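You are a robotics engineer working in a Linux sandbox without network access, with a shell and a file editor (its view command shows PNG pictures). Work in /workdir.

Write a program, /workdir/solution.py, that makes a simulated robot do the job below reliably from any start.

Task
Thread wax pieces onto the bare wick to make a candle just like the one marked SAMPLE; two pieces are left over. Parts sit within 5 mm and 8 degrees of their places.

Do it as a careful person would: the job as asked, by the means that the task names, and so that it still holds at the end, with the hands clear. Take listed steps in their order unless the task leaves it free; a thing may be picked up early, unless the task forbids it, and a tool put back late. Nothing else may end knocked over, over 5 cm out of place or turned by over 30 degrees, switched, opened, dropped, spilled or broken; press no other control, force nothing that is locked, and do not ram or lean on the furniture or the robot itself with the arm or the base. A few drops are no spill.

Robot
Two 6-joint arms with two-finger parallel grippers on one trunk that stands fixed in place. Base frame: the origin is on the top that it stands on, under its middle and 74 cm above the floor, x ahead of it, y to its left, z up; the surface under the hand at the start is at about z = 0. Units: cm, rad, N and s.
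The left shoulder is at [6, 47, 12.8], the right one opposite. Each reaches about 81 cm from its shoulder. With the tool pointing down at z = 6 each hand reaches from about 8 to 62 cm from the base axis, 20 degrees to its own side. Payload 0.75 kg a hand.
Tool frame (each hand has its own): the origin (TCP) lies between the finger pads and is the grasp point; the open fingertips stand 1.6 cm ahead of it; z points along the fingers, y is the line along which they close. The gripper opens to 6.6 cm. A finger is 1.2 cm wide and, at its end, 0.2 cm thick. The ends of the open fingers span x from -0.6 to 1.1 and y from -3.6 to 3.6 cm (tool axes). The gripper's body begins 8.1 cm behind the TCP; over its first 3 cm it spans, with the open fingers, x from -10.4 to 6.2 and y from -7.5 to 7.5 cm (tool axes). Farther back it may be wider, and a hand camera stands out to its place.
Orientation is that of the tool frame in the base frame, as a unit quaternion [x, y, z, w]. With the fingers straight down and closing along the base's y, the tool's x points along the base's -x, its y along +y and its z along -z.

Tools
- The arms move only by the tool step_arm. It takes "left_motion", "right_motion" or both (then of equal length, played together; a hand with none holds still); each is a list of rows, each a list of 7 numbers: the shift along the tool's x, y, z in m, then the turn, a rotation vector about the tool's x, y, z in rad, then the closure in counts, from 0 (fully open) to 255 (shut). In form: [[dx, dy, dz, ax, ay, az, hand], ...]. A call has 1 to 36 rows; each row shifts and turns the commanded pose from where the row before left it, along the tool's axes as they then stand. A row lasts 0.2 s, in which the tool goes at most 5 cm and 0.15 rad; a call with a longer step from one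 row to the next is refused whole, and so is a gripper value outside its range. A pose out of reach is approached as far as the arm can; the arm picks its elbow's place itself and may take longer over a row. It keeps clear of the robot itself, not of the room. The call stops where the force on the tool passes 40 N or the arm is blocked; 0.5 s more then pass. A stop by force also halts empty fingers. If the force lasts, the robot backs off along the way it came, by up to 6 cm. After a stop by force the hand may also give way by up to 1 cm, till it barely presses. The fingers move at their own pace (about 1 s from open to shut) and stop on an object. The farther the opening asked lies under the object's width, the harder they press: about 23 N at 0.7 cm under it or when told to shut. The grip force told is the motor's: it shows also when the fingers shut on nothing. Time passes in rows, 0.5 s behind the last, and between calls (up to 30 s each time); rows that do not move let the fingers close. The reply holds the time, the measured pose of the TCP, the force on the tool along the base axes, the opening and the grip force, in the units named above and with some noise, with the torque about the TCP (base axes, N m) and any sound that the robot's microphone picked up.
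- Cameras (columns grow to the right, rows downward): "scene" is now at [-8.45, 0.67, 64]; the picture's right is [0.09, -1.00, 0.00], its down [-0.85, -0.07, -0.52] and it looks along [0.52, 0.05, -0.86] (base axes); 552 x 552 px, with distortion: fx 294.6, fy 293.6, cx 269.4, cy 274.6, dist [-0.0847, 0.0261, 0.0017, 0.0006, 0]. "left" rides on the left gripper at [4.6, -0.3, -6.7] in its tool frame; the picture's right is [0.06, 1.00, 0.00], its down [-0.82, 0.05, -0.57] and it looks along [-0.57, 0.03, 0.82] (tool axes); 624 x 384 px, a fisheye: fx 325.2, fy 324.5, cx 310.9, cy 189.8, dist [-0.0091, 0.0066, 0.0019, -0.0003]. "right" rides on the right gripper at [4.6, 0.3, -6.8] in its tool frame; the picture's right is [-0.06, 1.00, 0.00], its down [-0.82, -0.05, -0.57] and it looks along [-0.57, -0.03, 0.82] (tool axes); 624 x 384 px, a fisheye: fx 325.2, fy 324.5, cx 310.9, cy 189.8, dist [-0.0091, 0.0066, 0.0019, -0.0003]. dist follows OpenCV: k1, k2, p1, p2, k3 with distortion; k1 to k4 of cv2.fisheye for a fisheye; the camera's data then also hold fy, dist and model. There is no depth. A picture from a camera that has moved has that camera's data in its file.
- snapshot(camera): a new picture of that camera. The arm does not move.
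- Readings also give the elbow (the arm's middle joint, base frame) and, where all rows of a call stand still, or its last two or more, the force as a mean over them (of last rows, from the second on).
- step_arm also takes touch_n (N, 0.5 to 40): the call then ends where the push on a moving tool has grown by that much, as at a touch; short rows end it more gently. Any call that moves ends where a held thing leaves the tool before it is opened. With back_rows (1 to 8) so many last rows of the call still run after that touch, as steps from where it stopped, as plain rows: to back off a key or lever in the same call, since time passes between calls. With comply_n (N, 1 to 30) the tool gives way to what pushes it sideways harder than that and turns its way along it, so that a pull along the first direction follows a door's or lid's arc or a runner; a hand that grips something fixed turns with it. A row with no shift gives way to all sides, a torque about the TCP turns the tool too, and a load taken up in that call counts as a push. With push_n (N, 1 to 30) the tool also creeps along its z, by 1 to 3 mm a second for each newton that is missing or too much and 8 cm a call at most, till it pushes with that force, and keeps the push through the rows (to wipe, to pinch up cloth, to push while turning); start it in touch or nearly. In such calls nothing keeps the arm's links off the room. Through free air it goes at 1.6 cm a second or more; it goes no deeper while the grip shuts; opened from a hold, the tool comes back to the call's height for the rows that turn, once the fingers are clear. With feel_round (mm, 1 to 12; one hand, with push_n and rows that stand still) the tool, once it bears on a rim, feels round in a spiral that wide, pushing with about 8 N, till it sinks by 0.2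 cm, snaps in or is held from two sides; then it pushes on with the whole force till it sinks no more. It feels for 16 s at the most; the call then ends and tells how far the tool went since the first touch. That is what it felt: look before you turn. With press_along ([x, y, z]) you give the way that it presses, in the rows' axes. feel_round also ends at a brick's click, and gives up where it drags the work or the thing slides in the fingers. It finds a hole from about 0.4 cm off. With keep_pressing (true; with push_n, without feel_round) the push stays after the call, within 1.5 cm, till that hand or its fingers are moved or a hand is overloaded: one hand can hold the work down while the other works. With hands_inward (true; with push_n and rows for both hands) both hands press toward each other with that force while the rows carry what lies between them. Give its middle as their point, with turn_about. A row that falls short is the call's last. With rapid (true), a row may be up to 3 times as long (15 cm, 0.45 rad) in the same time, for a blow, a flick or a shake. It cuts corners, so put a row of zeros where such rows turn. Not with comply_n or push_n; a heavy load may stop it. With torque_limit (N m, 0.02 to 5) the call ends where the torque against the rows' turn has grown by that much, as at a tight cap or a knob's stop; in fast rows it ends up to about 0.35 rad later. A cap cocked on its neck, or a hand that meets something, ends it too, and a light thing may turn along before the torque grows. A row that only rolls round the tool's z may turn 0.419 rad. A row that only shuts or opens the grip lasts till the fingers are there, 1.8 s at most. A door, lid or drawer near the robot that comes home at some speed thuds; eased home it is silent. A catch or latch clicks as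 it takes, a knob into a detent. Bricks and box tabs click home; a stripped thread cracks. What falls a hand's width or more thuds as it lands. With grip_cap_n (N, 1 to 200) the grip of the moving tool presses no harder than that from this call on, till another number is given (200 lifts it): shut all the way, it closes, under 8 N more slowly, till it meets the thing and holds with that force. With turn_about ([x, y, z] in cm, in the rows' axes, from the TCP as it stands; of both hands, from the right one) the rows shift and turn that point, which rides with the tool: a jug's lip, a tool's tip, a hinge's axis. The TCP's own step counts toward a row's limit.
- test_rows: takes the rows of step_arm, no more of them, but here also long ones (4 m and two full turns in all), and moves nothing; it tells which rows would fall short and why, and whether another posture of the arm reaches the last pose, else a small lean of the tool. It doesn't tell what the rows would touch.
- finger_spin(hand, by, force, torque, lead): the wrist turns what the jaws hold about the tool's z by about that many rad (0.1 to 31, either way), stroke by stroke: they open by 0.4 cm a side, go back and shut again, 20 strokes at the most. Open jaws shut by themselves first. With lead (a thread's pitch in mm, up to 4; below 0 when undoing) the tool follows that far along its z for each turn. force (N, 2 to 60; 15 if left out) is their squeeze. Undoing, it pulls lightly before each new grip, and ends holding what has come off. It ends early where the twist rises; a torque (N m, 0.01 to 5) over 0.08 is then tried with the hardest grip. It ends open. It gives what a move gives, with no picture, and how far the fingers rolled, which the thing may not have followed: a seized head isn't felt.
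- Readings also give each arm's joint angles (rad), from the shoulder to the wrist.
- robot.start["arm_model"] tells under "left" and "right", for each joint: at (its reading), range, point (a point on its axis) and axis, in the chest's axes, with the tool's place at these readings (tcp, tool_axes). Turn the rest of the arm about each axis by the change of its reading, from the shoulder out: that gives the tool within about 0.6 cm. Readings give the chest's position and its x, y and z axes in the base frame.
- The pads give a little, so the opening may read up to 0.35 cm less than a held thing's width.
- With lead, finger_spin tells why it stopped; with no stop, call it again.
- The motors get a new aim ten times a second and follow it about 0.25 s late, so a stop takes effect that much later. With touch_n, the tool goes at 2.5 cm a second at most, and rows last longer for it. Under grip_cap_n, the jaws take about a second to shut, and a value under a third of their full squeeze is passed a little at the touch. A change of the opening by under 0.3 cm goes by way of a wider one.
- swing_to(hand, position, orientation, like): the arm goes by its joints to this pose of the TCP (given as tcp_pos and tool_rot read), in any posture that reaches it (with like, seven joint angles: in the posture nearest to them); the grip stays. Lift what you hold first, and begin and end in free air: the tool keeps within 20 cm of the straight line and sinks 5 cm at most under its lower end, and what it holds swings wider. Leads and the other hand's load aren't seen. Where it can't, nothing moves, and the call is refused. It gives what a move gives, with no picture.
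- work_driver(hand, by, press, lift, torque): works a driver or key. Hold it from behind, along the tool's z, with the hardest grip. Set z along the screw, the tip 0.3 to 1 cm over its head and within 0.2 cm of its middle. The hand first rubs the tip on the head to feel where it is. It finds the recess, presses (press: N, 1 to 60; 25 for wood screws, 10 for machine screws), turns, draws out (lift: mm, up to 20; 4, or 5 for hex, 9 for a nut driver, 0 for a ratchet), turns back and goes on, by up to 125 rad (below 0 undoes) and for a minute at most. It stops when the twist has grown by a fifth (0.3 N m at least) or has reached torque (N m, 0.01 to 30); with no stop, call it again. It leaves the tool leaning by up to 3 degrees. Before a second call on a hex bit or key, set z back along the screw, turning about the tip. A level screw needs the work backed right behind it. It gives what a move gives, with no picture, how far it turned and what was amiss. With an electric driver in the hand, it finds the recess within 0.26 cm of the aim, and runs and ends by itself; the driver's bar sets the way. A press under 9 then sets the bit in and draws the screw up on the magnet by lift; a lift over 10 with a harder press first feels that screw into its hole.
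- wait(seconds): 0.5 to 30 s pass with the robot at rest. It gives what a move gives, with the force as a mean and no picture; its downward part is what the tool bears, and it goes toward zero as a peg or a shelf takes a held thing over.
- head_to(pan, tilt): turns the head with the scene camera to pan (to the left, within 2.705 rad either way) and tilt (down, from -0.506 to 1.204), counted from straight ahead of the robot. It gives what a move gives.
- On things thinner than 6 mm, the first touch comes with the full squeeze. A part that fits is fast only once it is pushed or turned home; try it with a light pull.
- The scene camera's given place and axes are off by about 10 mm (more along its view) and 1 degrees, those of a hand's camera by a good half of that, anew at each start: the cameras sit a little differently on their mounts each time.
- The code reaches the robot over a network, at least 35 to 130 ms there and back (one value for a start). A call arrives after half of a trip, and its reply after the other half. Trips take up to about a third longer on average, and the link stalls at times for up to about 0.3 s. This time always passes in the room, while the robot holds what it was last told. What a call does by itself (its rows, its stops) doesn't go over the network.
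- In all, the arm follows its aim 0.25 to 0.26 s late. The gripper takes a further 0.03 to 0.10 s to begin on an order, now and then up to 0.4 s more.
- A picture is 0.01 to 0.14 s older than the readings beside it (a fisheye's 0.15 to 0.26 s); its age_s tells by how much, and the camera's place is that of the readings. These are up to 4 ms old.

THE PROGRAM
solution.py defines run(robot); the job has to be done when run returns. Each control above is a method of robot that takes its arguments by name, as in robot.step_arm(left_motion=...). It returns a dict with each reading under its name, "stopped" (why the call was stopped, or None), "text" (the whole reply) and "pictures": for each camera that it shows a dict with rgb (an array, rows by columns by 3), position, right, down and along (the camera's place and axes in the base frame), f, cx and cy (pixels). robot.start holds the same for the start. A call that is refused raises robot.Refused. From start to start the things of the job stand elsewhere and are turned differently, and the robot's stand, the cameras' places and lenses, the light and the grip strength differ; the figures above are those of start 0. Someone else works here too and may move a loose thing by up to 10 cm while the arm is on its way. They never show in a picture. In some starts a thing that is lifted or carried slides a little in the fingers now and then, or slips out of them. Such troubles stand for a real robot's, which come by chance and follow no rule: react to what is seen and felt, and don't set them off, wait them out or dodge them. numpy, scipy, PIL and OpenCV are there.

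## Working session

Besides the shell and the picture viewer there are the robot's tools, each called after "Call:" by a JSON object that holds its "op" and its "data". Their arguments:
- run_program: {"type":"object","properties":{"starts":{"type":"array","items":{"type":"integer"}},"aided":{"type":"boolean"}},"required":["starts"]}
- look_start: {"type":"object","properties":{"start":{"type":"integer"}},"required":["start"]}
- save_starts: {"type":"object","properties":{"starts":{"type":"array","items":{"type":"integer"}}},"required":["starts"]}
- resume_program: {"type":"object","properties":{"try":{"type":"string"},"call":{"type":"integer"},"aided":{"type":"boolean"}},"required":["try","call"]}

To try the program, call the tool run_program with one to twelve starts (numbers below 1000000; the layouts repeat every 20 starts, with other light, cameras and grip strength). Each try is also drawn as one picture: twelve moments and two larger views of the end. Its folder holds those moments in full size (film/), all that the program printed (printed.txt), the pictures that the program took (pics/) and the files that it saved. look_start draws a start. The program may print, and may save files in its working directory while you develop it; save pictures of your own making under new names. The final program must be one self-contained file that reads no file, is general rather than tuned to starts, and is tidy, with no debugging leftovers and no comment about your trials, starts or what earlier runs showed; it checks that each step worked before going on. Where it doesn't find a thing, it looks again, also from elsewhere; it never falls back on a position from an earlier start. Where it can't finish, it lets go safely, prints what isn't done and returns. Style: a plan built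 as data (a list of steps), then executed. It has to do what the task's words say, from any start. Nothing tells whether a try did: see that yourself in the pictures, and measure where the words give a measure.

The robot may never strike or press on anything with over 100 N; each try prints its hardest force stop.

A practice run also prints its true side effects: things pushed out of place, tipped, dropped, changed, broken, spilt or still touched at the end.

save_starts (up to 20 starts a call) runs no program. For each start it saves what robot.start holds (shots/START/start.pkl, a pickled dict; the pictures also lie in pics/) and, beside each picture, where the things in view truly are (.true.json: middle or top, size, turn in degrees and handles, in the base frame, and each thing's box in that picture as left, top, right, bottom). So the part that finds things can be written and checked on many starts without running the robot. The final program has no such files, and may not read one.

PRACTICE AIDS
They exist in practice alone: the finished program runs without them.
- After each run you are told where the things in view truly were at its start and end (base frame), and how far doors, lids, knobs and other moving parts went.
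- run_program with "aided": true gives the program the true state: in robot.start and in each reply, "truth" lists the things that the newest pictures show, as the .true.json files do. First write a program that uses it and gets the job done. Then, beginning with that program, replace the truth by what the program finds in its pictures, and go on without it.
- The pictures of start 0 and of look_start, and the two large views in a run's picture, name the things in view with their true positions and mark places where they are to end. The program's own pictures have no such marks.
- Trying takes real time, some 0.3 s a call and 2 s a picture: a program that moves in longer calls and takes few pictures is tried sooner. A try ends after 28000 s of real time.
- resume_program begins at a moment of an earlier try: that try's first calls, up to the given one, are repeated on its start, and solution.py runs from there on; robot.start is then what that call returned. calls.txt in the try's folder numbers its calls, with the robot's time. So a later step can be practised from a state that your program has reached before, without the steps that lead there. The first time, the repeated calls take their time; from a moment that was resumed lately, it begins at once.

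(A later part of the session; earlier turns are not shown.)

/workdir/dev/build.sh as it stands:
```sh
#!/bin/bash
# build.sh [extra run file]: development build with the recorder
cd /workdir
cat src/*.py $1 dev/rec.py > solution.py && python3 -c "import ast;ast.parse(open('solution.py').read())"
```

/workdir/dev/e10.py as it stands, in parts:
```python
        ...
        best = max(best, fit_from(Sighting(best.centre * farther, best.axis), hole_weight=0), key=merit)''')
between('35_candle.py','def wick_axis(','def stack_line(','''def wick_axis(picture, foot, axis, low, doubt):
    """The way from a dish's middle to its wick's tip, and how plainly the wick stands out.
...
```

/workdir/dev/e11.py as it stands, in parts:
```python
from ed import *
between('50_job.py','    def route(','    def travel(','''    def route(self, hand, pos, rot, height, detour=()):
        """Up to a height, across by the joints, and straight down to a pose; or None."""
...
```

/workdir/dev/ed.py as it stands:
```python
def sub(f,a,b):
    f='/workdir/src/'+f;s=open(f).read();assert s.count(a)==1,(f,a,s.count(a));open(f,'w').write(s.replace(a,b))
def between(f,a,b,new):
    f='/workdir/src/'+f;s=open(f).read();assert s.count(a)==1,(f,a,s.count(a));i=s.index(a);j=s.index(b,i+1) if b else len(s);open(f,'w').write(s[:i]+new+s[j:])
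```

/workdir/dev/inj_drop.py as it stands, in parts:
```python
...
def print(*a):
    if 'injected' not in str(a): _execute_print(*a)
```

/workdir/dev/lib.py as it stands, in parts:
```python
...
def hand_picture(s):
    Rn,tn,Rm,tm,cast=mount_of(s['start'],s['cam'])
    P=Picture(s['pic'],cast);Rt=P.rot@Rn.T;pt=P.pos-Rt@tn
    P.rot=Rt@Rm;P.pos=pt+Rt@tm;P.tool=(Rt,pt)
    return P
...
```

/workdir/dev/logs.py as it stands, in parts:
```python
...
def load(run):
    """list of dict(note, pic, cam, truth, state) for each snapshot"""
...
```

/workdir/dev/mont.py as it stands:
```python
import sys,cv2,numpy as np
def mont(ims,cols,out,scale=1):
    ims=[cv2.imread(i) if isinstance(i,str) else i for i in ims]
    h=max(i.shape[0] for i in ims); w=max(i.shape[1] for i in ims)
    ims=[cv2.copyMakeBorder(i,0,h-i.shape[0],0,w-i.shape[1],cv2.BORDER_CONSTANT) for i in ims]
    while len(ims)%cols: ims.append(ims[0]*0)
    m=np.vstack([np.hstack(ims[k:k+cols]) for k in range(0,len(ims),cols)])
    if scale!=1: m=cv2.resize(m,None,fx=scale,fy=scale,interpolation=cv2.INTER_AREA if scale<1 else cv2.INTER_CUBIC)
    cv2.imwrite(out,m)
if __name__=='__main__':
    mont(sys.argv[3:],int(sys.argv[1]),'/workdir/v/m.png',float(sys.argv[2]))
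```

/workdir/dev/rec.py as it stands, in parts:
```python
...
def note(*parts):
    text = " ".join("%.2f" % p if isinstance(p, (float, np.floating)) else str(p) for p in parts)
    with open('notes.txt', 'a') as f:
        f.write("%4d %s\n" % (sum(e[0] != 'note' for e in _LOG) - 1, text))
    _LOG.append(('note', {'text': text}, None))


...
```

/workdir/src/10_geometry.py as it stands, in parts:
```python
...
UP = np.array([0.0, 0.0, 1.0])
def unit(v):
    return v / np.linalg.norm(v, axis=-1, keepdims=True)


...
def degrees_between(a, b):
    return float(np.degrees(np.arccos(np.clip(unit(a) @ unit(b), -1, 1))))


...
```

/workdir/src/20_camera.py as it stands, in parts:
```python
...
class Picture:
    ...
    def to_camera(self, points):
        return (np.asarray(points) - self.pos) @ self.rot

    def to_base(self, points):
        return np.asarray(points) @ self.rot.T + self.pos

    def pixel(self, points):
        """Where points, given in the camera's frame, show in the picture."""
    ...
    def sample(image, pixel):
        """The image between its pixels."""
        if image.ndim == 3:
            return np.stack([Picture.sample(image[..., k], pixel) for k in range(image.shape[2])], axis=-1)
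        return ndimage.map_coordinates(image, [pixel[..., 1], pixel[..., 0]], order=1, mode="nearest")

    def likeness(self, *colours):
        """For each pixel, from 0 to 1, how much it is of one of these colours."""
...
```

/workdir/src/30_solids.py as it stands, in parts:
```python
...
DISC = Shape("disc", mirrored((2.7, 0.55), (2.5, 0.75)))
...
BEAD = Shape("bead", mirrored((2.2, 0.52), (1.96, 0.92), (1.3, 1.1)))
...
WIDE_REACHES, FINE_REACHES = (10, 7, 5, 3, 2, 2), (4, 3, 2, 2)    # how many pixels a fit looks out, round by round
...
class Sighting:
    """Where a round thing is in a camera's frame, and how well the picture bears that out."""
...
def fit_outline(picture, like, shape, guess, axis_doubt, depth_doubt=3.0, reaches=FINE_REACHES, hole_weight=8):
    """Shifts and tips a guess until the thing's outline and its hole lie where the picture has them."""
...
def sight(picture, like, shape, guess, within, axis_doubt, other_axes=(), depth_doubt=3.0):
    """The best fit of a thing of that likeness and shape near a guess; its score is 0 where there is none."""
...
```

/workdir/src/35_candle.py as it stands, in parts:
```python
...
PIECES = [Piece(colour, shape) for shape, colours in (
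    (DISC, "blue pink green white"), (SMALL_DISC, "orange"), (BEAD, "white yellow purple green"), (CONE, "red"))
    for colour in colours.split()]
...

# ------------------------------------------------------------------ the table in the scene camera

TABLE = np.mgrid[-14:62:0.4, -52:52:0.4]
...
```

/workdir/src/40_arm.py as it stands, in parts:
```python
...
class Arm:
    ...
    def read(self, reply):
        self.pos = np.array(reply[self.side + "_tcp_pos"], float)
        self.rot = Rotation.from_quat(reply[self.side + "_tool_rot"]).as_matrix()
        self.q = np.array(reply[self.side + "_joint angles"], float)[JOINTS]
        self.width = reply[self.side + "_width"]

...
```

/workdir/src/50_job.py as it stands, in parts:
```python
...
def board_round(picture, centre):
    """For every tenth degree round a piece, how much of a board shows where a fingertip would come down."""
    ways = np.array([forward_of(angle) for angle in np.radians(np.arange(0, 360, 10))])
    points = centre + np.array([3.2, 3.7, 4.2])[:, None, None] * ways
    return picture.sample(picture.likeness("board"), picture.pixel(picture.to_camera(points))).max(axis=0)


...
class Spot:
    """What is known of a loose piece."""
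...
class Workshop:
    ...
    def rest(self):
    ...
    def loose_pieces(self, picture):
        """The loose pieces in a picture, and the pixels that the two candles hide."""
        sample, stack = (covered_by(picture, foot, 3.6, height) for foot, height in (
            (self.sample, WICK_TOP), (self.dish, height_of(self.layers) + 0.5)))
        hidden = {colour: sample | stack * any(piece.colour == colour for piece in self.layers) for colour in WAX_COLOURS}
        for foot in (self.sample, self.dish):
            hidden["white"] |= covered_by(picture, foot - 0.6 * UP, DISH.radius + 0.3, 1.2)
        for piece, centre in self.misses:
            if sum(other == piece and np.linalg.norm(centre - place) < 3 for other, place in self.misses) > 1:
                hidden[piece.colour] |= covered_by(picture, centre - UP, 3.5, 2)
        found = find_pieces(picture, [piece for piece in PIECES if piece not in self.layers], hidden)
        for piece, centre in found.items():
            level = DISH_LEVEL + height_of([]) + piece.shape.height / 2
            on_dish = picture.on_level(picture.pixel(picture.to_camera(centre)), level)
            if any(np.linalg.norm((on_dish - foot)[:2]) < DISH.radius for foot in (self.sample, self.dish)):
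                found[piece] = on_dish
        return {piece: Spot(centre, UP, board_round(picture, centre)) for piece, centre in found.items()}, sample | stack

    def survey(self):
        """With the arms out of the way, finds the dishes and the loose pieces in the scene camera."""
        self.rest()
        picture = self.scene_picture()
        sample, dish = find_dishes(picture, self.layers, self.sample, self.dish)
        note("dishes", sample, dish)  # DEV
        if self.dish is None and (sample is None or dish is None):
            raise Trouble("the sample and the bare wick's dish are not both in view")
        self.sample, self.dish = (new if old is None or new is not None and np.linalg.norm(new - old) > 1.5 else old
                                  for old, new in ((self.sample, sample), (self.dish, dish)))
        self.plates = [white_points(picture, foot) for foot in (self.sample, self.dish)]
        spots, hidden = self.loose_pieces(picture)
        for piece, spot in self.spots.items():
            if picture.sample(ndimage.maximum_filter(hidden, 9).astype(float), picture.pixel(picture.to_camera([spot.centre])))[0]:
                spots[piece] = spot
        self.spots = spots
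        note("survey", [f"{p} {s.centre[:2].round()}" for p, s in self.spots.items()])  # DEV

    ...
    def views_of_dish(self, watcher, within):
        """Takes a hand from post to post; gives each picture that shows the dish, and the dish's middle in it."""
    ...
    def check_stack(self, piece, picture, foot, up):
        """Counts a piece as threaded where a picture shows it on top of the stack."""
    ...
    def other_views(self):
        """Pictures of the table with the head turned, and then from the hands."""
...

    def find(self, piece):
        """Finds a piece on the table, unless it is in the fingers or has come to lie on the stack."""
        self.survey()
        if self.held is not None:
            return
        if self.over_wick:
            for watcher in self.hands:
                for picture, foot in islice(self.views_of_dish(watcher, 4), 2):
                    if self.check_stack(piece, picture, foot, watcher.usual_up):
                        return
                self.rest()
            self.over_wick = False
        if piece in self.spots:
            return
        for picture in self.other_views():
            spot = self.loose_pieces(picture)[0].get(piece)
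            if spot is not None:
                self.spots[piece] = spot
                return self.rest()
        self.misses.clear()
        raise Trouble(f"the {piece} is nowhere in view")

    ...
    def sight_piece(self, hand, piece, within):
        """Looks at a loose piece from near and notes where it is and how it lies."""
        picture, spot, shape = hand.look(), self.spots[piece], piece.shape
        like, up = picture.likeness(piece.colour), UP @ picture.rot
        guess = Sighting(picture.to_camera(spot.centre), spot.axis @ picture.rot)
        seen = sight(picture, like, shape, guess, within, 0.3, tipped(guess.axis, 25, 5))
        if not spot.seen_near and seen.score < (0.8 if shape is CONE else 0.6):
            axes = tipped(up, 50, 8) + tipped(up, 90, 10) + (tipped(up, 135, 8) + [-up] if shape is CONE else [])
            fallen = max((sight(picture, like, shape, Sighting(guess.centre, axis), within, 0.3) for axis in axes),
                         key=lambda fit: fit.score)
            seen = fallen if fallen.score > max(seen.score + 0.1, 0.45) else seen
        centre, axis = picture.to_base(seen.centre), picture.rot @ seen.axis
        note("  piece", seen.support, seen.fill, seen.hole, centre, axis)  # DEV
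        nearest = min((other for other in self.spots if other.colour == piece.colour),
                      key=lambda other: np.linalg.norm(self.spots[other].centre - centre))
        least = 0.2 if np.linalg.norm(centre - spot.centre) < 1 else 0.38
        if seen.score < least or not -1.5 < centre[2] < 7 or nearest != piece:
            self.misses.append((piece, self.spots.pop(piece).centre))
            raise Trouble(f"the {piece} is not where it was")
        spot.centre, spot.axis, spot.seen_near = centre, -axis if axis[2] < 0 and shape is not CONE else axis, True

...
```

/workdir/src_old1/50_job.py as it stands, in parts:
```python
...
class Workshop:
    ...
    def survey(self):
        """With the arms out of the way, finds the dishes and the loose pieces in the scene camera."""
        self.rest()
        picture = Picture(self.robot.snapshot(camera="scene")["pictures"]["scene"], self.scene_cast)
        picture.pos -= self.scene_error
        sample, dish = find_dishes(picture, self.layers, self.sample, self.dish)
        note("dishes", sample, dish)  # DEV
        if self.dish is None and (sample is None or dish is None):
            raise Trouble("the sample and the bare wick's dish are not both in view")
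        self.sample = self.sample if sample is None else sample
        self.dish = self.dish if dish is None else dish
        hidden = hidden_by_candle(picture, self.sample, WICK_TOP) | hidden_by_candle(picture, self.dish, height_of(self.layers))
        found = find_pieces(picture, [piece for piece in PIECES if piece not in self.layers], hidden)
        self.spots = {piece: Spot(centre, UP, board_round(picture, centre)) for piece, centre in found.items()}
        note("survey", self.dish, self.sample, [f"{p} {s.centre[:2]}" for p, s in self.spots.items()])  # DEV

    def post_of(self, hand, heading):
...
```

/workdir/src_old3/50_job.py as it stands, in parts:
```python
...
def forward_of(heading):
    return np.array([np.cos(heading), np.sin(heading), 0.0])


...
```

```bash
cd /workdir; cat src/60_plan.py; cat dev/t54.py; cat dev/inj_drop.py; cat dev/rec.py; cat dev/ed.py; cat dev/lib.py dev/logs.py dev/summ.py
```

```text
# ------------------------------------------------------------------ the plan

MOST_SETBACKS = 14    # for one piece


@dataclass(frozen=True)
class Step:
    """One of the workshop's actions, for one piece or for the job as a whole."""
    action: str
    piece: Piece = None
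    needs_empty_hand: bool = False

    def is_due(self, shop):
        return self.piece not in shop.layers and not (self.needs_empty_hand and shop.held is not None)

    def do(self, shop):
        getattr(shop, self.action)(*([self.piece] if self.piece else []))


OPENING = [Step("survey"), Step("find_wick_dish"), Step("read_sample")]
CLOSING = [Step("check_candle"), Step("rest")]


def plan_for(pieces):
    return [step for piece in pieces for step in (
        Step("get_clear", piece),
        Step("find", piece),
        Step("approach", piece, needs_empty_hand=True),
        Step("reach_round", piece, needs_empty_hand=True),
        Step("take", piece, needs_empty_hand=True),
        Step("carry", piece),
        Step("thread", piece),
        Step("let_go", piece),
    )] + CLOSING


def execute(shop, plan):
    """Does the steps in order. After a setback, the steps for that piece begin anew. Tells whether all were done."""
    at, setbacks = 0, []
    while at < len(plan):
        step = plan[at]
        try:
            if step.is_due(shop):
                note("==", step.action, step.piece)  # DEV
                step.do(shop)
            at += 1
        except (Trouble, shop.robot.Refused) as trouble:
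            print(f"{step.action}: {trouble}")
            note("TROUBLE", step.action, trouble)  # DEV
            setbacks.append(step.piece)
            if setbacks.count(step.piece) >= MOST_SETBACKS:
                return False
            at = [other.piece for other in plan].index(step.piece)
    return True


def give_up(shop):
    """Lays down what is held, parks the arms and says what is left undone."""
    for action in ([shop.put_down] if shop.held is not None else []) + [shop.rest]:
        try:
            action()
        except (Trouble, shop.robot.Refused) as trouble:
            print(trouble)
    missing = [str(piece) for piece in shop.wanted if piece not in shop.layers]
    if not shop.wanted:
        print("Not done: the sample could not be read, so nothing is threaded.")
    elif missing:
        print("Not done: still to be threaded are the " + ", the ".join(missing) + ".")
    else:
        print("Not done: the finished candle could not be confirmed to match the sample.")


def run(robot):
    shop = Workshop(robot)
    if execute(shop, OPENING) and execute(shop, plan_for(shop.wanted)):
        print("The candle matches the sample.")
    else:
        give_up(shop)
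from logs import *; from lib import *
import time
def search(P,piece,foot):
    like=P.likeness(piece.colour);up=UP@P.rot;best=None
    fits=[]
    for a in np.radians(np.arange(0,360,20)):
        way=forward_of(a)
        for r,z,tilt in ((3.4,2.3,0.6),(4.9,1.7,0.0)):
            g=Sighting(P.to_camera(foot+r*way+z*UP),unit(UP+tilt*way)@P.rot)
            f=fit_outline(P,like,piece.shape,g,0.3,1.0,(7,5,3,2,2));fits.append(f)
    return sorted(fits,key=lambda f:-f.support*f.fill*(0.3+0.7*f.hole))
import re
vec=lambda t:[np.array(v.split(),float) for v in re.findall(r'\[([^\]]*)\]',t)]
ims=[]
for run,lo in (('023_start10',117),('023_start5',0),('023_start14',0),('023_start19',0)):
    L=load(run);log=open(f'/workdir/runs/{run}/notes.txt').read()
    lo=int(re.search(r'(\d+) INJECT drop white',log).group(1));dish=vec([l for l in log.split('\n') if ' dishes ' in l][1])[1]
    for s in [s for s in L if s['call']>lo and any(t.startswith('top') for t in s['after'])][:4]:
        P=hand_picture(s);d=sight(P,P.likeness('white','blue'),DISH,Sighting(P.to_camera(dish),UP@P.rot),4,0.05);foot=P.to_base(d.centre)
        t=time.time();F=search(P,PIECES[5],foot);f=F[0]
        print(run,s['call'],round(f.support,2),round(f.fill,2),round(f.hole,2),P.to_base(f.centre)-foot,P.rot@f.axis,'%.1fs'%(time.time()-t))
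        if len(ims)<8: ims.append(crop(P,BEAD,f))
mont(ims,8,'/workdir/v/m.png',0.8)


_carry, _dropped = Workshop.carry, set()


def carry(self, piece):
    if (id(self), piece) in _dropped:
        return _carry(self, piece)
    _dropped.add((id(self), piece))
    hand = self.grasp.hand
    rng = np.random.default_rng(int(abs(hand.pos[0]) * 1e4))
    self.heading, self.tip = self.choose_heading(piece), self.expected_tip()
    self.over_wick, self.carries = True, self.carries + 1
    path = self.route(hand, *self.level_pose(piece, self.tip + WATCH_GAP * UP, self.heading), TRAVEL_HEIGHT)
    k = int(rng.integers(int(len(path) * 0.55) if rng.random() < 0.7 else 1, len(path)))
    rows = hand.rows(path[:k + 2][:36])
    for row in rows[-2:]:
        row[-1] = 0
    reply = self.robot.step_arm(**{hand.side + "_motion": rows})
    hand.read(reply)
    hand.aim_at_reading()
    hand.set_width(0)
    note("INJECT drop", piece, k, len(path), hand.pos)
    raise Trouble("injected")


Workshop.carry = carry
_execute_print = print
def print(*a):
    if 'injected' not in str(a): _execute_print(*a)


import pickle as _pickle, time as _time
np.set_printoptions(suppress=True, linewidth=250, precision=2)
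_LOG = []
_TXT = []


def note(*parts):
    text = " ".join("%.2f" % p if isinstance(p, (float, np.floating)) else str(p) for p in parts)
    with open('notes.txt', 'a') as f:
        f.write("%4d %s\n" % (sum(e[0] != 'note' for e in _LOG) - 1, text))
    _LOG.append(('note', {'text': text}, None))


def _lean(reply):
    reply = dict(reply)
    reply['pictures'] = {c: {k: v for k, v in p.items() if k != 'rgb'} for c, p in reply.get('pictures', {}).items()}
    return reply


class Recorder:
    def __init__(self, robot):
        self._r = robot; self.start = robot.start; self.Refused = robot.Refused; _LOG.clear(); _TXT.clear(); _LOG.append(('start', {}, _lean(robot.start)))
        open('notes.txt', 'w').close()
    def __getattr__(self, name):
        f = getattr(self._r, name)
        def call(**kw):
            r = f(**kw)
            _LOG.append((name, kw, _lean(r)))
            return r
        return call


_run = run


def run(robot):
    try:
        _run(Recorder(robot))
    except Exception:
        import traceback
        note(traceback.format_exc()); print(traceback.format_exc()[-600:])
    finally:
        import resource
        note("peak MB", resource.getrusage(resource.RUSAGE_SELF).ru_maxrss // 1024, "cpu", _time.process_time())
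        open('log.00', 'wb').write(_pickle.dumps(_LOG))
def sub(f,a,b):
    f='/workdir/src/'+f;s=open(f).read();assert s.count(a)==1,(f,a,s.count(a));open(f,'w').write(s.replace(a,b))
def between(f,a,b,new):
    f='/workdir/src/'+f;s=open(f).read();assert s.count(a)==1,(f,a,s.count(a));i=s.index(a);j=s.index(b,i+1) if b else len(s);open(f,'w').write(s[:i]+new+s[j:])
import glob as _g
for _f in sorted(_g.glob('/workdir/src/*.py')):
    exec(compile(open(_f).read(), _f, 'exec'))
np.set_printoptions(suppress=True,linewidth=200,precision=2)
def shape_of(name):
    if 'dish' in name: return DISH
    return SMALL_DISC if 'orange' in name else {'disc':DISC,'bead':BEAD,'cone':CONE}[name.split()[2]]
def draw(im,P,shape,s,k=1,col=(0,255,0)):
    for p in P.pixel(outline(shape,s.centre,s.axis,60)):
        cv2.circle(im,(int((p[0]+.5)*k),int((p[1]+.5)*k)),1,col,-1)
    p=P.pixel(s.centre+s.axis*shape.height/2);cv2.circle(im,(int((p[0]+.5)*k),int((p[1]+.5)*k)),2,(0,255,255),-1)
def crop(P,shape,s,size=220,txt='',col=(0,255,0)):
    px=P.pixel(outline(shape,s.centre,s.axis,60));m=px.mean(0);h=np.abs(px-m).max()*1.25;k=size/2/h
    M=np.array([[k,0,size/2-k*m[0]],[0,k,size/2-k*m[1]]])
    im=cv2.warpAffine(P.rgb[:,:,::-1].astype(np.uint8),M,(size,size),flags=cv2.INTER_CUBIC)
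    for p in px: cv2.circle(im,tuple((M@[*p,1]).round().astype(int)),1,col,-1)
    cv2.circle(im,tuple((M@[*P.pixel(s.centre+s.axis*shape.height/2),1]).round().astype(int)),2,(0,255,255),-1)
    cv2.putText(im,txt,(2,12),0,.42,(255,255,255))
    return im
_M={}
def mount_of(start,side):
    key=(id(start),side)
    if key not in _M:
        class R: pass
        R.start=start
        a=Arm(R,side);P=Picture(start['pictures'][side])
        Rn=a.rot_at.T@P.rot;tn=a.rot_at.T@(P.pos-a.tcp_at)
        _M[key]=(Rn,tn,*fit_mount(P,Rn,tn)[:2],P.cast)
    return _M[key]
def hand_picture(s):
    Rn,tn,Rm,tm,cast=mount_of(s['start'],s['cam'])
    P=Picture(s['pic'],cast);Rt=P.rot@Rn.T;pt=P.pos-Rt@tn
    P.rot=Rt@Rm;P.pos=pt+Rt@tm;P.tool=(Rt,pt)
    return P
def note(*a): print(*['%.2f'%p if isinstance(p,(float,np.floating)) else p for p in a])
import pickle,numpy as np,cv2,glob,sys,json
from mont import mont
class Lazy(dict):
    def __missing__(self,k):
        if k!='rgb': raise KeyError(k)
        return np.ascontiguousarray(cv2.imread(self['file'])[:,:,::-1])
def raw(run):
    log=pickle.loads(b''.join(open(f,'rb').read() for f in sorted(glob.glob(f'/workdir/runs/{run}/log.*'))))
    files={c:sorted(glob.glob(f'/workdir/runs/{run}/pics/*_{c}.png'),key=lambda f:int(f.split('/')[-1].split('_')[0])) for c in ('scene','left','right')}
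    for name,kw,r in log:
        for c,p in list(((r or {}).get('pictures') or {}).items()):
            if files[c]:
                f=files[c].pop(0)
                if 'rgb' not in p: r['pictures'][c]=Lazy(p,file=f)
                else: p['file']=f
    return log
def pic_file(f):
    d=Lazy(json.load(open(f[:-4]+'.json')),file=f);return d
def load(run):
    """list of dict(note, pic, cam, truth, state) for each snapshot"""
    log=raw(run)
    out=[];note={};state=log[0][2];n=0
    for name,kw,r in log[1:]:
        if name=='note':
            note=kw
            if out and out[-1]['call']==n and 'text' in kw: out[-1]['after'].append(kw['text'].strip())
            continue
        n+=1
        if name=='snapshot':
            out.append(dict(note=note,call=n,after=[],cam=kw['camera'],pic=r['pictures'][kw['camera']],truth={o['name']:o for o in r.get('truth',[])},state=state,start=log[0][2],run=run))
        elif r is not None and 'left_tcp_pos' in r: state=r
    return out
def calls(run): return [e for e in raw(run) if e[0]!='note']
def bgr(s): return np.ascontiguousarray(s['pic']['rgb'][:,:,::-1])
def truth_of(start,cam='scene'):
    T={}
    for f in glob.glob(f'/workdir/shots/{start}/pics/*.true.json'):
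        d=json.load(open(f))
        for o in (d if isinstance(d,list) else d.get('things',d.get('truth',[]))): T[o['name']]=o
    return T
import sys,glob,re
for d in sorted(glob.glob('/workdir/runs/%s_start*'%sys.argv[1]),key=lambda d:int(d.split('start')[1])):
    try: T=open(d+'/notes.txt').read().split('\n')
    except Exception: print(d,'no notes');continue
    piece='';per={};order=[]
    for l in T:
        if '== ' in l:
            piece=' '.join(l.split()[3:]);per.setdefault(piece,dict(g=0,m=0,t=0,c=0))
        for k,w in (('g',' miss '),('m',' measure '),('t','try on -0.35'),('c','grasp choice')):
            if w in l: per[piece][k]+=1
    print(d.split('/')[-1],' '.join('%s:%d/%d/%d'%(p[:3],v['g'],v['m'],v['t']) for p,v in per.items() if p!='None'))
    for l in T:
        if 'TROUBLE' in l or 'Error' in l or 'lowering ended' in l: print('    ',l[:150])
```

```bash
cd /workdir/dev; ls /workdir/runs | grep -E '^0(19|2[0-3])' | tr '\n' ' '; echo; grep -n -A3 "== approach white" /workdir/runs/021_start130/notes.txt | head; sed -n 1,400p /workdir/runs/023_start10/notes.txt | awk '$1>=110' | grep -E "TROUBLE|piece|survey|INJECT" | cut -c1-200 | head -40
```

```text
019_start102 019_start103 019_start104 019_start105 019_start107 019_start108 019_start109 019_start110 019_start111 019_start113 019_start115 019_start119 020_start100 020_start101 020_start105 020_start106 020_start112 020_start114 020_start116 020_start117 020_start118 020_start120 020_start121 020_start122 021_start120 021_start123 021_start124 021_start125 021_start126 021_start127 021_start128 021_start129 021_start130 021_start131 021_start132 021_start133 022_start0 022_start12 022_start17 022_start3 022_start6 022_start9 023_start10 023_start14 023_start17 023_start19 023_start2 023_start5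 
86:  62 == approach white bead
87-  62   grasp choice left cost 3.82 swing -45.00 lean 28.00
88-  63   travel left [35.02 32.98 10.39] gap 14.51 1
89-  65   piece 1.00 0.88 1.00 [34.73 23.42  2.48] [ 0.03 -0.01  1.  ]
 110   piece 1.00 0.89 1.00 [35.24 23.94  2.12] [ 0.03 -0.    1.  ]
 112   piece 1.00 0.75 1.00 [35.39 23.94  2.14] [0.04 0.01 1.  ]
 117 INJECT drop white bead 18 20 [18.68 -1.59 24.42]
 117 TROUBLE carry injected
 122 survey ['green disc [22. 36.]', 'green bead [ 21. -30.]', 'orange small disc [ 30. -40.]', 'pink disc [10. 19.]', 'purple bead [ 10. -21.]', 'red cone [39. -2.]', 'white disc [35. 11.]', 'white b
 135   piece 0.30 1.00 0.00 [ 61.24 -54.06   5.5 ] [0.64 0.03 0.77]
 135 TROUBLE approach the white bead is not where it was
 137 survey ['green disc [22. 36.]', 'green bead [ 21. -30.]', 'orange small disc [ 30. -40.]', 'pink disc [10. 19.]', 'purple bead [ 10. -21.]', 'red cone [39. -2.]', 'white disc [35. 11.]', 'white b
 140   piece 0.33 0.99 0.00 [ 62.08 -54.24   4.17] [0.52 0.03 0.86]
 140 TROUBLE approach the white bead is not where it was
 142 survey ['green disc [22. 36.]', 'green bead [ 21. -30.]', 'orange small disc [ 30. -40.]', 'pink disc [10. 19.]', 'purple bead [ 10. -21.]', 'red cone [39. -2.]', 'white disc [35. 11.]', 'white b
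 145   piece 0.48 0.93 0.00 [3.02 8.63 5.06] [ 0.22 -0.31  0.92]
 145 TROUBLE approach the white bead is not where it was
 147 survey ['green disc [22. 36.]', 'green bead [ 21. -30.]', 'orange small disc [ 30. -40.]', 'pink disc [10. 19.]', 'purple bead [ 10. -21.]', 'red cone [39. -2.]', 'white disc [35. 11.]', 'white b
 150   piece 0.51 0.82 0.00 [ 4.5  10.3   6.51] [ 0.05 -0.34  0.94]
 150 TROUBLE approach the white bead is not where it was
 152 survey ['green disc [22. 36.]', 'green bead [ 21. -30.]', 'orange small disc [ 30. -40.]', 'pink disc [10. 19.]', 'purple bead [ 10. -21.]', 'red cone [39. -2.]', 'white disc [35. 11.]', 'white b
 155   piece 0.76 0.92 0.00 [-10.56  13.15   7.05] [ 0.1  -0.15  0.98]
 155 TROUBLE approach the white bead is not where it was
 157 survey ['green disc [22. 36.]', 'green bead [ 21. -30.]', 'orange small disc [ 30. -40.]', 'pink disc [10. 19.]', 'purple bead [ 10. -21.]', 'red cone [39. -2.]', 'white disc [35. 11.]', 'white b
 160   piece 0.47 0.97 0.00 [ 51.97 -48.18   6.41] [0.42 0.04 0.91]
 160 TROUBLE approach the white bead is not where it was
 162 survey ['green disc [22. 36.]', 'green bead [ 21. -30.]', 'orange small disc [ 30. -40.]', 'pink disc [10. 19.]', 'purple bead [ 10. -21.]', 'red cone [39. -2.]', 'white disc [35. 11.]', 'white b
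 165   piece 0.75 0.93 0.00 [-10.6   13.01   7.  ] [ 0.09 -0.15  0.98]
 168   piece 0.19 0.48 0.00 [-10.    10.35  10.12] [ 0.38 -0.18  0.91]
 168 TROUBLE approach the white bead is not where it was
 171 survey ['green disc [22. 36.]', 'green bead [ 21. -30.]', 'orange small disc [ 30. -40.]', 'pink disc [10. 19.]', 'purple bead [ 10. -21.]', 'red cone [39. -2.]', 'white disc [35. 11.]', 'white b
 174   piece 0.76 0.93 0.00 [-10.6   13.24   7.11] [ 0.12 -0.17  0.98]
 174 TROUBLE approach the white bead is not where it was
 176 survey ['green disc [22. 36.]', 'green bead [ 21. -30.]', 'orange small disc [ 30. -40.]', 'pink disc [10. 19.]', 'purple bead [ 10. -21.]', 'red cone [39. -2.]', 'white disc [-11.   7.]', 'white
 179   piece 0.81 0.98 0.00 [34.82  7.37  3.55] [-0.06  0.16  0.99]
 183   piece 0.79 0.98 0.00 [34.69  7.93  3.48] [-0.06  0.16  0.99]
 185   piece 0.82 0.99 0.00 [34.7   8.65  3.37] [-0.05  0.14  0.99]
 189   piece 0.84 0.99 0.00 [34.74  8.75  3.3 ] [-0.05  0.13  0.99]
 191   piece 0.69 0.98 0.00 [34.6   8.73  2.74] [-0.07  0.17  0.98]
 194   piece 0.76 0.99 0.00 [34.6   8.79  3.13] [-0.03  0.13  0.99]
 196   piece 0.67 0.98 0.00 [34.56  8.8   2.87] [-0.06  0.15  0.99]
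 199   piece 0.80 0.99 0.00 [34.68  8.82  3.3 ] [-0.04  0.13  0.99]
 201   piece 0.66 0.98 0.00 [34.6   8.8   2.89] [-0.06  0.16  0.99]
 204   piece 0.79 0.99 0.00 [34.66  8.83  3.28] [-0.05  0.13  0.99]
```

```bash
cd /workdir/dev; cat > t55.py <<'E'
from logs import *; from lib import *
import re,sys
from multiprocessing import Pool
vec=lambda t:[np.array(v.split(),float) for v in re.findall(r'\[([^\]]*)\]',t)]
def job(run):
    out=[]
    try: L=load(run)
    except Exception as e: return out
    notes=open(f'/workdir/runs/{run}/notes.txt').read().split('\n')
    step={};cur=''
    for l in notes:
        if ' == ' in l: cur=l.split('== ')[1]
        if l[5:].strip().startswith('piece'): step[int(l[:4])]=cur
    for s in L:
        st=step.get(s['call'],'')
        if not st.startswith('approach') or st.split()[1] not in('white','green'): continue
        t=[t for t in s['after'] if t.startswith('piece')][0]
        c,a=vec(t);P=hand_picture(s);colour=st.split()[1];like=P.likeness(colour)
        own,riv=(BEAD,DISC) if 'bead' in st else (DISC,BEAD)
        g=Sighting(P.to_camera(c),unit(a)@P.rot)
        f=sight(P,like,own,g,1,0.3)
        r=fit_outline(P,like,riv,Sighting(f.centre*riv.radius/own.radius,f.axis),0.3,reaches=WIDE_REACHES)
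        out.append((run,s['call'],st[9:],round(f.score,2),round(f.hole,2),round(P.to_base(f.centre)[2],1),round(r.score,2),round(P.to_base(r.centre)[2],1),round(degrees_between(a,UP))))
    return out
runs=[d.split('/')[-1] for d in sorted(glob.glob('/workdir/runs/019_*')+glob.glob('/workdir/runs/02[0-3]_*'))]
with Pool(4) as p: R=sum(p.map(job,runs),[])
print(len(R))
for r in R:
    if r[6]>r[3]-0.12 or r[4]<0.5: print(*r)
E
nproc; timeout 550 python3 t55.py
```

```text
2
137
020_start106 68 white bead 0.64 1.0 1.4 0.59 -1.2 3
021_start126 70 white bead 0.64 1.0 1.3 0.65 -1.2 4
021_start128 68 white bead 0.76 1.0 1.4 0.67 -1.0 1
022_start12 138 white bead 0.63 1.0 0.4 0.77 -2.5 6
022_start3 98 white bead 0.55 0.38 -0.6 0.57 -1.6 5
022_start3 101 white bead 0.62 0.0 -0.7 0.6 -1.9 7
022_start6 97 white bead 0.61 1.0 1.5 0.66 -1.0 3
022_start6 106 white bead 0.64 0.0 0.3 0.65 -1.9 11
023_start10 135 white bead 0.24 0.0 5.9 0.18 4.8 40
023_start10 140 white bead 0.26 0.0 4.2 0.35 2.3 31
023_start10 145 white bead 0.36 0.0 5.6 0.36 4.8 22
023_start10 150 white bead 0.29 0.0 6.9 0.33 5.2 20
023_start10 155 white bead 0.55 0.0 7.0 0.49 6.2 10
023_start10 160 white bead 0.36 0.0 6.4 0.27 4.9 25
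023_start10 165 white bead 0.57 0.0 7.0 0.5 6.1 10
023_start10 168 white bead 0.06 0.17 10.9 0.06 10.4 25
023_start10 174 white bead 0.53 0.0 7.1 0.51 6.1 12
023_start10 179 white bead 0.64 0.0 3.5 0.97 1.9 10
023_start10 217 white bead 0.67 0.0 3.9 0.93 1.7 9
023_start10 253 white bead 0.75 0.0 4.0 0.98 1.8 10
023_start10 289 white bead 0.18 0.0 4.7 0.15 3.3 29
023_start10 294 white bead 0.1 0.0 2.9 0.1 1.1 27
023_start17 132 white bead 0.74 0.49 2.4 0.71 -0.2 90
023_start17 158 white bead 0.64 1.0 0.4 0.66 -2.6 3
023_start17 383 green disc 0.85 1.0 1.0 0.79 3.1 19
023_start2 135 white bead 0.72 1.0 1.3 0.63 -1.6 2
```

```bash
cd /workdir/dev; cp -r ../src ../src_old5; cat > e60.py <<'E'
from ed import *
sub('35_candle.py','''# ------------------------------------------------------------------ the table in the scene camera
''','''def sight_on_dish(picture, piece, foot):
    """The best fit of a piece that lies on a dish beside its wick, leaning on the stack or flat."""
    like, fits = picture.likeness(piece.colour), []
    for angle, (out, rise, slope) in product(np.radians(np.arange(0, 360, 20)), ((3.4, 2.3, 0.6), (4.9, 1.7, 0.0))):
        way = forward_of(angle)
        guess = Sighting(picture.to_camera(foot + out * way + rise * UP), unit(UP + slope * way) @ picture.rot)
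        fits.append(fit_outline(picture, like, piece.shape, guess, 0.3, 1.0, WIDE_REACHES[1:]))
    return max(fits, key=lambda fit: fit.score)


def is_other_piece(picture, piece, seen):
    """Whether a piece of the same colour but of another shape explains a sighting much better."""
    fits = [fit_outline(picture, picture.likeness(other.colour), other.shape,
                        Sighting(seen.centre * other.shape.radius / piece.shape.radius, seen.axis), 0.3, 3.0, WIDE_REACHES)
            for other in PIECES if other.colour == piece.colour and other != piece]
    return any(fit.score > seen.score + 0.18 and picture.to_base(fit.centre)[2] > 0 for fit in fits)


# ------------------------------------------------------------------ the table in the scene camera
''')
sub('50_job.py','''        """The loose pieces in a picture, and the pixels that the two candles hide."""
''','''        """The loose pieces in a picture, and for each colour the pixels at which a piece may be overlooked."""
''')
sub('50_job.py','''        return {piece: Spot(centre, UP, board_round(picture, centre)) for piece, centre in found.items()}, sample | stack
''','''        spots = {piece: Spot(centre, UP, board_round(picture, centre)) for piece, centre in found.items()}
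        return spots, {colour: mask | stack for colour, mask in hidden.items()}
''')
sub('50_job.py','''            if picture.sample(ndimage.maximum_filter(hidden, 9).astype(float), picture.pixel(picture.to_camera([spot.centre])))[0]:
                spots[piece] = spot
''','''            blind = ndimage.maximum_filter(hidden[piece.colour], 9).astype(float)
            if picture.sample(blind, picture.pixel(picture.to_camera([spot.centre])))[0]:
                spots[piece] = spot
''')
between('50_job.py','''    def find(self, piece):''','''        if piece in self.spots:
            return
''','''    def search_dish(self, piece):
        """Looks from near whether a piece has come to lie on the stack or, white on white, beside it on the dish."""
        for watcher in self.hands:
            for picture, foot in islice(self.views_of_dish(watcher, 4), 2):
                if self.over_wick and self.check_stack(piece, picture, foot, watcher.usual_up):
                    return
                seen = sight_on_dish(picture, piece, foot) if piece.colour == "white" else Sighting(foot, UP)
                offset, axis = picture.to_base(seen.centre) - foot, picture.rot @ seen.axis
                note("  on dish", seen.score, offset, axis)  # DEV
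                if seen.score > 0.55 and np.linalg.norm(offset[:2]) > 2:
                    self.spots[piece] = Spot(self.dish + offset, axis * np.sign(axis[2]), np.zeros(36))
                    return
            self.rest()

    def find(self, piece):
        """Finds a piece on the table, unless it is in the fingers or has come to lie on the stack."""
        self.survey()
        if self.held is not None:
            return
        if self.over_wick or piece not in self.spots or sum(missed == piece for missed, _ in self.misses) > 1:
            self.search_dish(piece)
            self.over_wick = False
            self.rest()
''')
sub('50_job.py','''        if piece in self.spots:
            return
        for picture in self.other_views():''','''        if piece in self.spots or piece in self.layers:
            return
        for picture in self.other_views():''')
sub('50_job.py','''        if seen.score < least or not -1.5 < centre[2] < 7 or nearest != piece:
''','''        mistaken = nearest != piece or not spot.seen_near and is_other_piece(picture, piece, seen)
        if seen.score < least or not -1.5 < centre[2] < 7 or mistaken:
''')
E
python3 e60.py; grep -n "def find(self" -A24 ../src/50_job.py; ./build.sh dev/inj_drop.py
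```

```text
379:    def find(self, piece):
380-        """Finds a piece on the table, unless it is in the fingers or has come to lie on the stack."""
381-        self.survey()
382-        if self.held is not None:
383-            return
384-        if self.over_wick or piece not in self.spots or sum(missed == piece for missed, _ in self.misses) > 1:
385-            self.search_dish(piece)
386-            self.over_wick = False
387-            self.rest()
388-        if piece in self.spots or piece in self.layers:
389-            return
390-        for picture in self.other_views():
391-            spot = self.loose_pieces(picture)[0].get(piece)
392-            if spot is not None:
393-                self.spots[piece] = spot
394-                return self.rest()
395-        self.misses.clear()
396-        raise Trouble(f"the {piece} is nowhere in view")
397-
398-    # ---- picking
399-
400-    def grasp_cost(self, grasp):
401-        """How awkward a grasp is; infinite where it cannot be done."""
402-        hand, spot = grasp.hand, self.spots[grasp.piece]
403-        poses = [grasp.pose(spot), grasp.pose(spot, 0, HOVER + RUN_UP), grasp.look_pose(spot, 4), grasp.look_pose(spot, 8),
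```

Call:
{"op": "run_program", "data": {"starts": [10,1,4,7,11,16], "aided": true}}

```text
start 10: the program ran to its end; ended at 1075 s after 649 calls; force stops 0; side effects: none; picture: runs/024_start10/film.png
truly, at the start (base frame, cm): wick dish middle [17.9, -2.6, 8.9], turned -166.0 degrees; blue wax disc middle [31.5, -5.5, 0.8], turned -10.0 degrees; white wax bead middle [35.1, 23.9, 2.0], turned 55.0 degrees; pink wax disc middle [9.8, 18.4, 0.8], turned -33.0 degrees; yellow wax bead middle [38.1, -15.9, 1.7], turned 34.0 degrees; green wax disc middle [23.1, 35.0, 0.8], turned 152.0 degrees; purple wax bead middle [10.5, -22.8, 1.1], turned 156.0 degrees; orange wax disc middle [31.2, -42.8, 0.8], turned -78.0 degrees; red wax cone middle [40.5, -3.6, 1.1], turned -154.0 degrees; white wax disc middle [34.8, 9.8, 1.7], turned -93.0 degrees; wax board middle [28.7, 16.5, 0.5], turned -93.0 degrees; sample candle middle [50.2, -18.9, 8.9], turned -105.0 degrees; colour board middle [27.2, -24.9, 0.5], turned -90.0 degrees; green wax bead middle [20.7, -31.3, 2.0], turned -90.0 degrees
truly, at the end (base frame, cm): wick dish middle [17.9, -2.6, 8.9], turned -166.0 degrees; blue wax disc middle [17.9, -2.5, 2.5], turned -71.0 degrees; white wax bead middle [17.9, -2.6, 4.4], turned -24.0 degrees; pink wax disc middle [17.9, -2.5, 6.2], turned 157.0 degrees; yellow wax bead middle [17.9, -2.6, 8.1], turned 44.0 degrees; green wax disc middle [17.8, -2.6, 9.9], turned 95.0 degrees; purple wax bead middle [18.0, -2.6, 11.8], turned -73.0 degrees; orange wax disc middle [18.0, -2.7, 13.6], turned 98.0 degrees; red wax cone middle [18.0, -2.6, 15.5], turned -178.0 degrees; green wax bead middle [20.7, -31.3, 2.0], turned -90.0 degrees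; colour board middle [27.2, -24.9, 0.5], turned -90.0 degrees; sample candle middle [50.2, -18.9, 8.9], turned -105.0 degrees; wax board middle [28.7, 16.5, 0.5], turned -93.0 degrees; white wax disc middle [34.8, 9.8, 1.7], turned -93.0 degrees
carry: the blue disc sits askew in the fingers
reach_round: the green disc is not where it was
The candle matches the sample.

start 1: the program ran to its end; ended at 959 s after 611 calls; force stops 0; side effects: none; picture: runs/024_start1/film.png
truly, at the start (base frame, cm): wick dish middle [27.5, -7.7, 8.9], turned -2.0 degrees; blue wax disc middle [27.5, -23.7, 1.7], turned 66.0 degrees; white wax bead middle [8.0, -4.3, 1.1], turned 2.0 degrees; pink wax disc middle [39.5, 10.1, 0.8], turned 177.0 degrees; yellow wax bead middle [3.0, -18.0, 1.1], turned 78.0 degrees; green wax disc middle [23.7, 36.6, 0.8], turned 163.0 degrees; purple wax bead middle [15.1, -20.3, 2.0], turned 154.0 degrees; orange wax disc middle [40.3, -36.0, 0.8], turned 55.0 degrees; red wax cone middle [18.2, 21.5, 2.0], turned -165.0 degrees; white wax disc middle [28.5, 9.6, 1.7], turned -87.0 degrees; sample candle middle [43.0, -13.4, 8.9], turned -118.0 degrees; wax board middle [21.8, 15.7, 0.5], turned -87.0 degrees; colour board middle [21.5, -26.0, 0.5], turned -90.0 degrees; green wax bead middle [15.1, -32.4, 2.0], turned -90.0 degrees
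truly, at the end (base frame, cm): wick dish middle [27.5, -7.6, 8.9], turned -2.0 degrees; blue wax disc middle [27.6, -7.5, 2.5], turned -35.0 degrees; white wax bead middle [27.6, -7.6, 4.4], turned -40.0 degrees; pink wax disc middle [27.5, -7.6, 6.2], turned 105.0 degrees; yellow wax bead middle [27.5, -7.6, 8.1], turned 76.0 degrees; green wax disc middle [27.5, -7.6, 9.9], turned 77.0 degrees; purple wax bead middle [27.6, -7.7, 11.8], turned 162.0 degrees; orange wax disc middle [27.6, -7.7, 13.6], turned 52.0 degrees; red wax cone middle [27.6, -7.6, 15.5], turned 134.0 degrees; green wax bead middle [15.1, -32.4, 2.0], turned -90.0 degrees; colour board middle [21.5, -26.0, 0.5], turned -90.0 degrees; sample candle middle [43.0, -13.4, 8.9], turned -118.0 degrees; wax board middle [21.9, 16.0, 0.5], turned -88.0 degrees; white wax disc middle [28.5, 9.9, 1.7], turned -88.0 degrees
The candle matches the sample.

start 4: the program ran to its end; ended at 997 s after 629 calls; force stops 0; side effects: none; picture: runs/024_start4/film.png
truly, at the start (base frame, cm): wick dish middle [32.3, 1.0, 8.9], turned -44.0 degrees; blue wax disc middle [49.3, 14.6, 0.8], turned 162.0 degrees; white wax bead middle [34.9, -13.8, 2.0], turned -37.0 degrees; pink wax disc middle [24.0, 16.3, 1.7], turned 106.0 degrees; yellow wax bead middle [16.8, 4.8, 1.1], turned -87.0 degrees; green wax disc middle [40.0, 32.0, 1.4], turned 79.0 degrees; purple wax bead middle [31.2, -24.3, 2.0], turned 3.0 degrees; orange wax disc middle [46.1, -32.2, 0.8], turned 68.0 degrees; red wax cone middle [13.9, 21.9, 1.1], turned -1.0 degrees; colour board middle [30.8, -20.2, 0.5], turned -88.0 degrees; sample candle middle [54.6, -17.3, 8.9], turned -122.0 degrees; green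 wax bead middle [24.7, -26.9, 2.0], turned -88.0 degrees; white wax disc middle [37.9, 14.6, 1.7], turned -90.0 degrees; wax board middle [31.5, 21.0, 0.5], turned -90.0 degrees
truly, at the end (base frame, cm): wick dish middle [32.2, 1.0, 8.9], turned -44.0 degrees; blue wax disc middle [32.2, 1.0, 2.5], turned 171.0 degrees; white wax bead middle [32.3, 1.1, 4.4], turned 38.0 degrees; pink wax disc middle [32.3, 1.1, 6.2], turned 128.0 degrees; yellow wax bead middle [32.2, 1.1, 8.1], turned -136.0 degrees; green wax disc middle [32.2, 1.1, 9.9], turned 61.0 degrees; purple wax bead middle [32.3, 1.0, 11.8], turned -37.0 degrees; orange wax disc middle [32.2, 1.0, 13.6], turned -136.0 degrees; red wax cone middle [32.3, 1.0, 15.5], turned -19.0 degrees; green wax bead middle [24.7, -26.9, 2.0], turned -88.0 degrees; wax board middle [31.6, 20.9, 0.5], turned -90.0 degrees; colour board middle [30.8, -20.2, 0.5], turned -88.0 degrees; white wax disc middle [37.5, 14.2, 1.7], turned -84.0 degrees; sample candle middle [54.6, -17.3, 8.9], turned -122.0 degrees
carry: the orange small disc sits askew in the fingers
The candle matches the sample.

start 7: the program ran to its end; ended at 986 s after 609 calls; force stops 0; side effects: none; picture: runs/024_start7/film.png
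truly, at the start (base frame, cm): wick dish middle [27.5, 3.6, 8.9], turned -92.0 degrees; blue wax disc middle [10.6, -5.5, 0.8], turned -104.0 degrees; white wax bead middle [9.3, 25.5, 1.1], turned -168.0 degrees; pink wax disc middle [36.6, 31.0, 1.7], turned -175.0 degrees; yellow wax bead middle [36.1, -14.7, 2.0], turned 175.0 degrees; green wax disc middle [23.6, 34.6, 1.7], turned 25.0 degrees; purple wax bead middle [27.7, -23.6, 2.0], turned -105.0 degrees; orange wax disc middle [44.2, -20.3, 0.8], turned -63.0 degrees; red wax cone middle [11.9, 12.2, 1.1], turned 153.0 degrees; colour board middle [26.5, -16.0, 0.5], turned -90.0 degrees; white wax disc middle [34.5, 20.2, 1.7], turned -86.0 degrees; green wax bead middle [20.1, -22.4, 2.0], turned -90.0 degrees; wax board middle [27.6, 26.1, 0.5], turned -86.0 degrees; sample candle middle [49.0, 0.4, 8.9], turned -110.0 degrees
truly, at the end (base frame, cm): wick dish middle [27.5, 3.5, 8.9], turned -92.0 degrees; blue wax disc middle [27.5, 3.6, 2.5], turned -168.0 degrees; white wax bead middle [27.6, 3.6, 4.4], turned -123.0 degrees; pink wax disc middle [27.6, 3.6, 6.2], turned 114.0 degrees; yellow wax bead middle [27.4, 3.6, 8.1], turned -174.0 degrees; green wax disc middle [27.6, 3.6, 9.9], turned -10.0 degrees; purple wax bead middle [27.5, 3.6, 11.8], turned -47.0 degrees; orange wax disc middle [27.5, 3.6, 13.6], turned -58.0 degrees; red wax cone middle [27.6, 3.5, 15.5], turned 132.0 degrees; wax board middle [27.6, 26.1, 0.5], turned -86.0 degrees; white wax disc middle [34.5, 20.2, 1.7], turned -86.0 degrees; green wax bead middle [20.1, -22.5, 2.0], turned -90.0 degrees; colour board middle [26.5, -16.1, 0.5], turned -90.0 degrees
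The candle matches the sample.

start 11: the program ran to its end; ended at 1031 s after 623 calls; force stops 0; side effects: none; picture: runs/024_start11/film.png
truly, at the start (base frame, cm): wick dish middle [27.1, 4.0, 8.9], turned -9.0 degrees; blue wax disc middle [13.6, 5.8, 0.8], turned -5.0 degrees; white wax bead middle [40.9, 18.2, 1.1], turned -94.0 degrees; pink wax disc middle [29.5, 33.3, 1.7], turned -36.0 degrees; yellow wax bead middle [29.9, -26.9, 1.7], turned 47.0 degrees; green wax disc middle [18.1, 34.1, 1.7], turned -56.0 degrees; purple wax bead middle [18.7, -15.4, 2.0], turned -30.0 degrees; orange wax disc middle [7.4, -11.5, 0.8], turned 11.0 degrees; red wax cone middle [10.9, 17.6, 1.1], turned 153.0 degrees; colour board middle [26.5, -16.0, 0.5], turned -90.0 degrees; green wax bead middle [20.1, -22.4, 2.0], turned -90.0 degrees; white wax disc middle [33.1, 17.8, 1.7], turned -90.0 degrees; sample candle middle [50.1, -5.0, 8.9], turned -98.0 degrees; wax board middle [26.7, 24.2, 0.5], turned -90.0 degrees
truly, at the end (base frame, cm): wick dish middle [27.1, 4.0, 8.9], turned -9.0 degrees; blue wax disc middle [27.1, 4.0, 2.5], turned -24.0 degrees; white wax bead middle [27.0, 3.8, 4.4], turned -175.0 degrees; pink wax disc middle [27.0, 3.9, 6.2], turned -1.0 degrees; yellow wax bead middle [27.0, 3.9, 8.1], turned -172.0 degrees; green wax disc middle [27.1, 3.9, 9.9], turned -120.0 degrees; purple wax bead middle [27.0, 3.9, 11.8], turned 63.0 degrees; orange wax disc middle [27.2, 3.9, 13.6], turned -85.0 degrees; red wax cone middle [27.2, 4.0, 15.5], turned 138.0 degrees; wax board middle [26.7, 24.2, 0.5], turned -90.0 degrees; green wax bead middle [20.1, -22.4, 2.0], turned -90.0 degrees; white wax disc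 middle [33.1, 17.7, 1.7], turned -91.0 degrees; colour board middle [26.5, -16.0, 0.5], turned -90.0 degrees
carry: the red cone sits askew in the fingers
The candle matches the sample.

start 16: the program ran to its end; ended at 984 s after 604 calls; force stops 0; side effects: none; picture: runs/024_start16/film.png
truly, at the start (base frame, cm): wick dish middle [34.6, 1.3, 8.9], turned -5.0 degrees; blue wax disc middle [39.0, -9.8, 1.4], turned -22.0 degrees; white wax bead middle [23.7, 9.7, 1.6], turned -176.0 degrees; pink wax disc middle [19.6, 0.7, 0.8], turned -136.0 degrees; yellow wax bead middle [31.7, -39.6, 1.1], turned 155.0 degrees; green wax disc middle [13.7, 34.7, 0.8], turned -79.0 degrees; purple wax bead middle [11.2, -12.7, 1.1], turned 105.0 degrees; orange wax disc middle [45.2, 3.1, 0.8], turned 15.0 degrees; red wax cone middle [41.6, 38.2, 1.1], turned 116.0 degrees; white wax disc middle [38.9, 14.3, 1.7], turned -91.0 degrees; wax board middle [32.7, 20.8, 0.5], turned -91.0 degrees; colour board middle [31.5, -21.0, 0.5], turned -90.0 degrees; green wax bead middle [25.1, -27.4, 2.0], turned -90.0 degrees; sample candle middle [52.1, -18.6, 8.9], turned -94.0 degrees
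truly, at the end (base frame, cm): wick dish middle [34.6, 1.3, 8.9], turned -5.0 degrees; blue wax disc middle [34.6, 1.3, 2.5], turned 10.0 degrees; white wax bead middle [34.6, 1.2, 4.4], turned -159.0 degrees; pink wax disc middle [34.6, 1.2, 6.2], turned -116.0 degrees; yellow wax bead middle [34.7, 1.3, 8.1], turned -164.0 degrees; green wax disc middle [34.6, 1.2, 9.9], turned -4.0 degrees; purple wax bead middle [34.7, 1.3, 11.8], turned 118.0 degrees; orange wax disc middle [34.7, 1.2, 13.6], turned 71.0 degrees; red wax cone middle [34.7, 1.3, 15.5], turned 175.0 degrees; green wax bead middle [25.1, -27.4, 2.0], turned -90.0 degrees; colour board middle [31.5, -21.0, 0.5], turned -90.0 degrees; wax board middle [32.7, 20.9, 0.5], turned -92.0 degrees; sample candle middle [52.1, -18.6, 8.9], turned -94.0 degrees; white wax disc middle [38.8, 14.2, 1.7], turned -90.0 degrees
take: the left arm fell short (stopped in row 5 (left hand): the held thing left the tool; the commanded pose is now the measured one)
The candle matches the sample.
```

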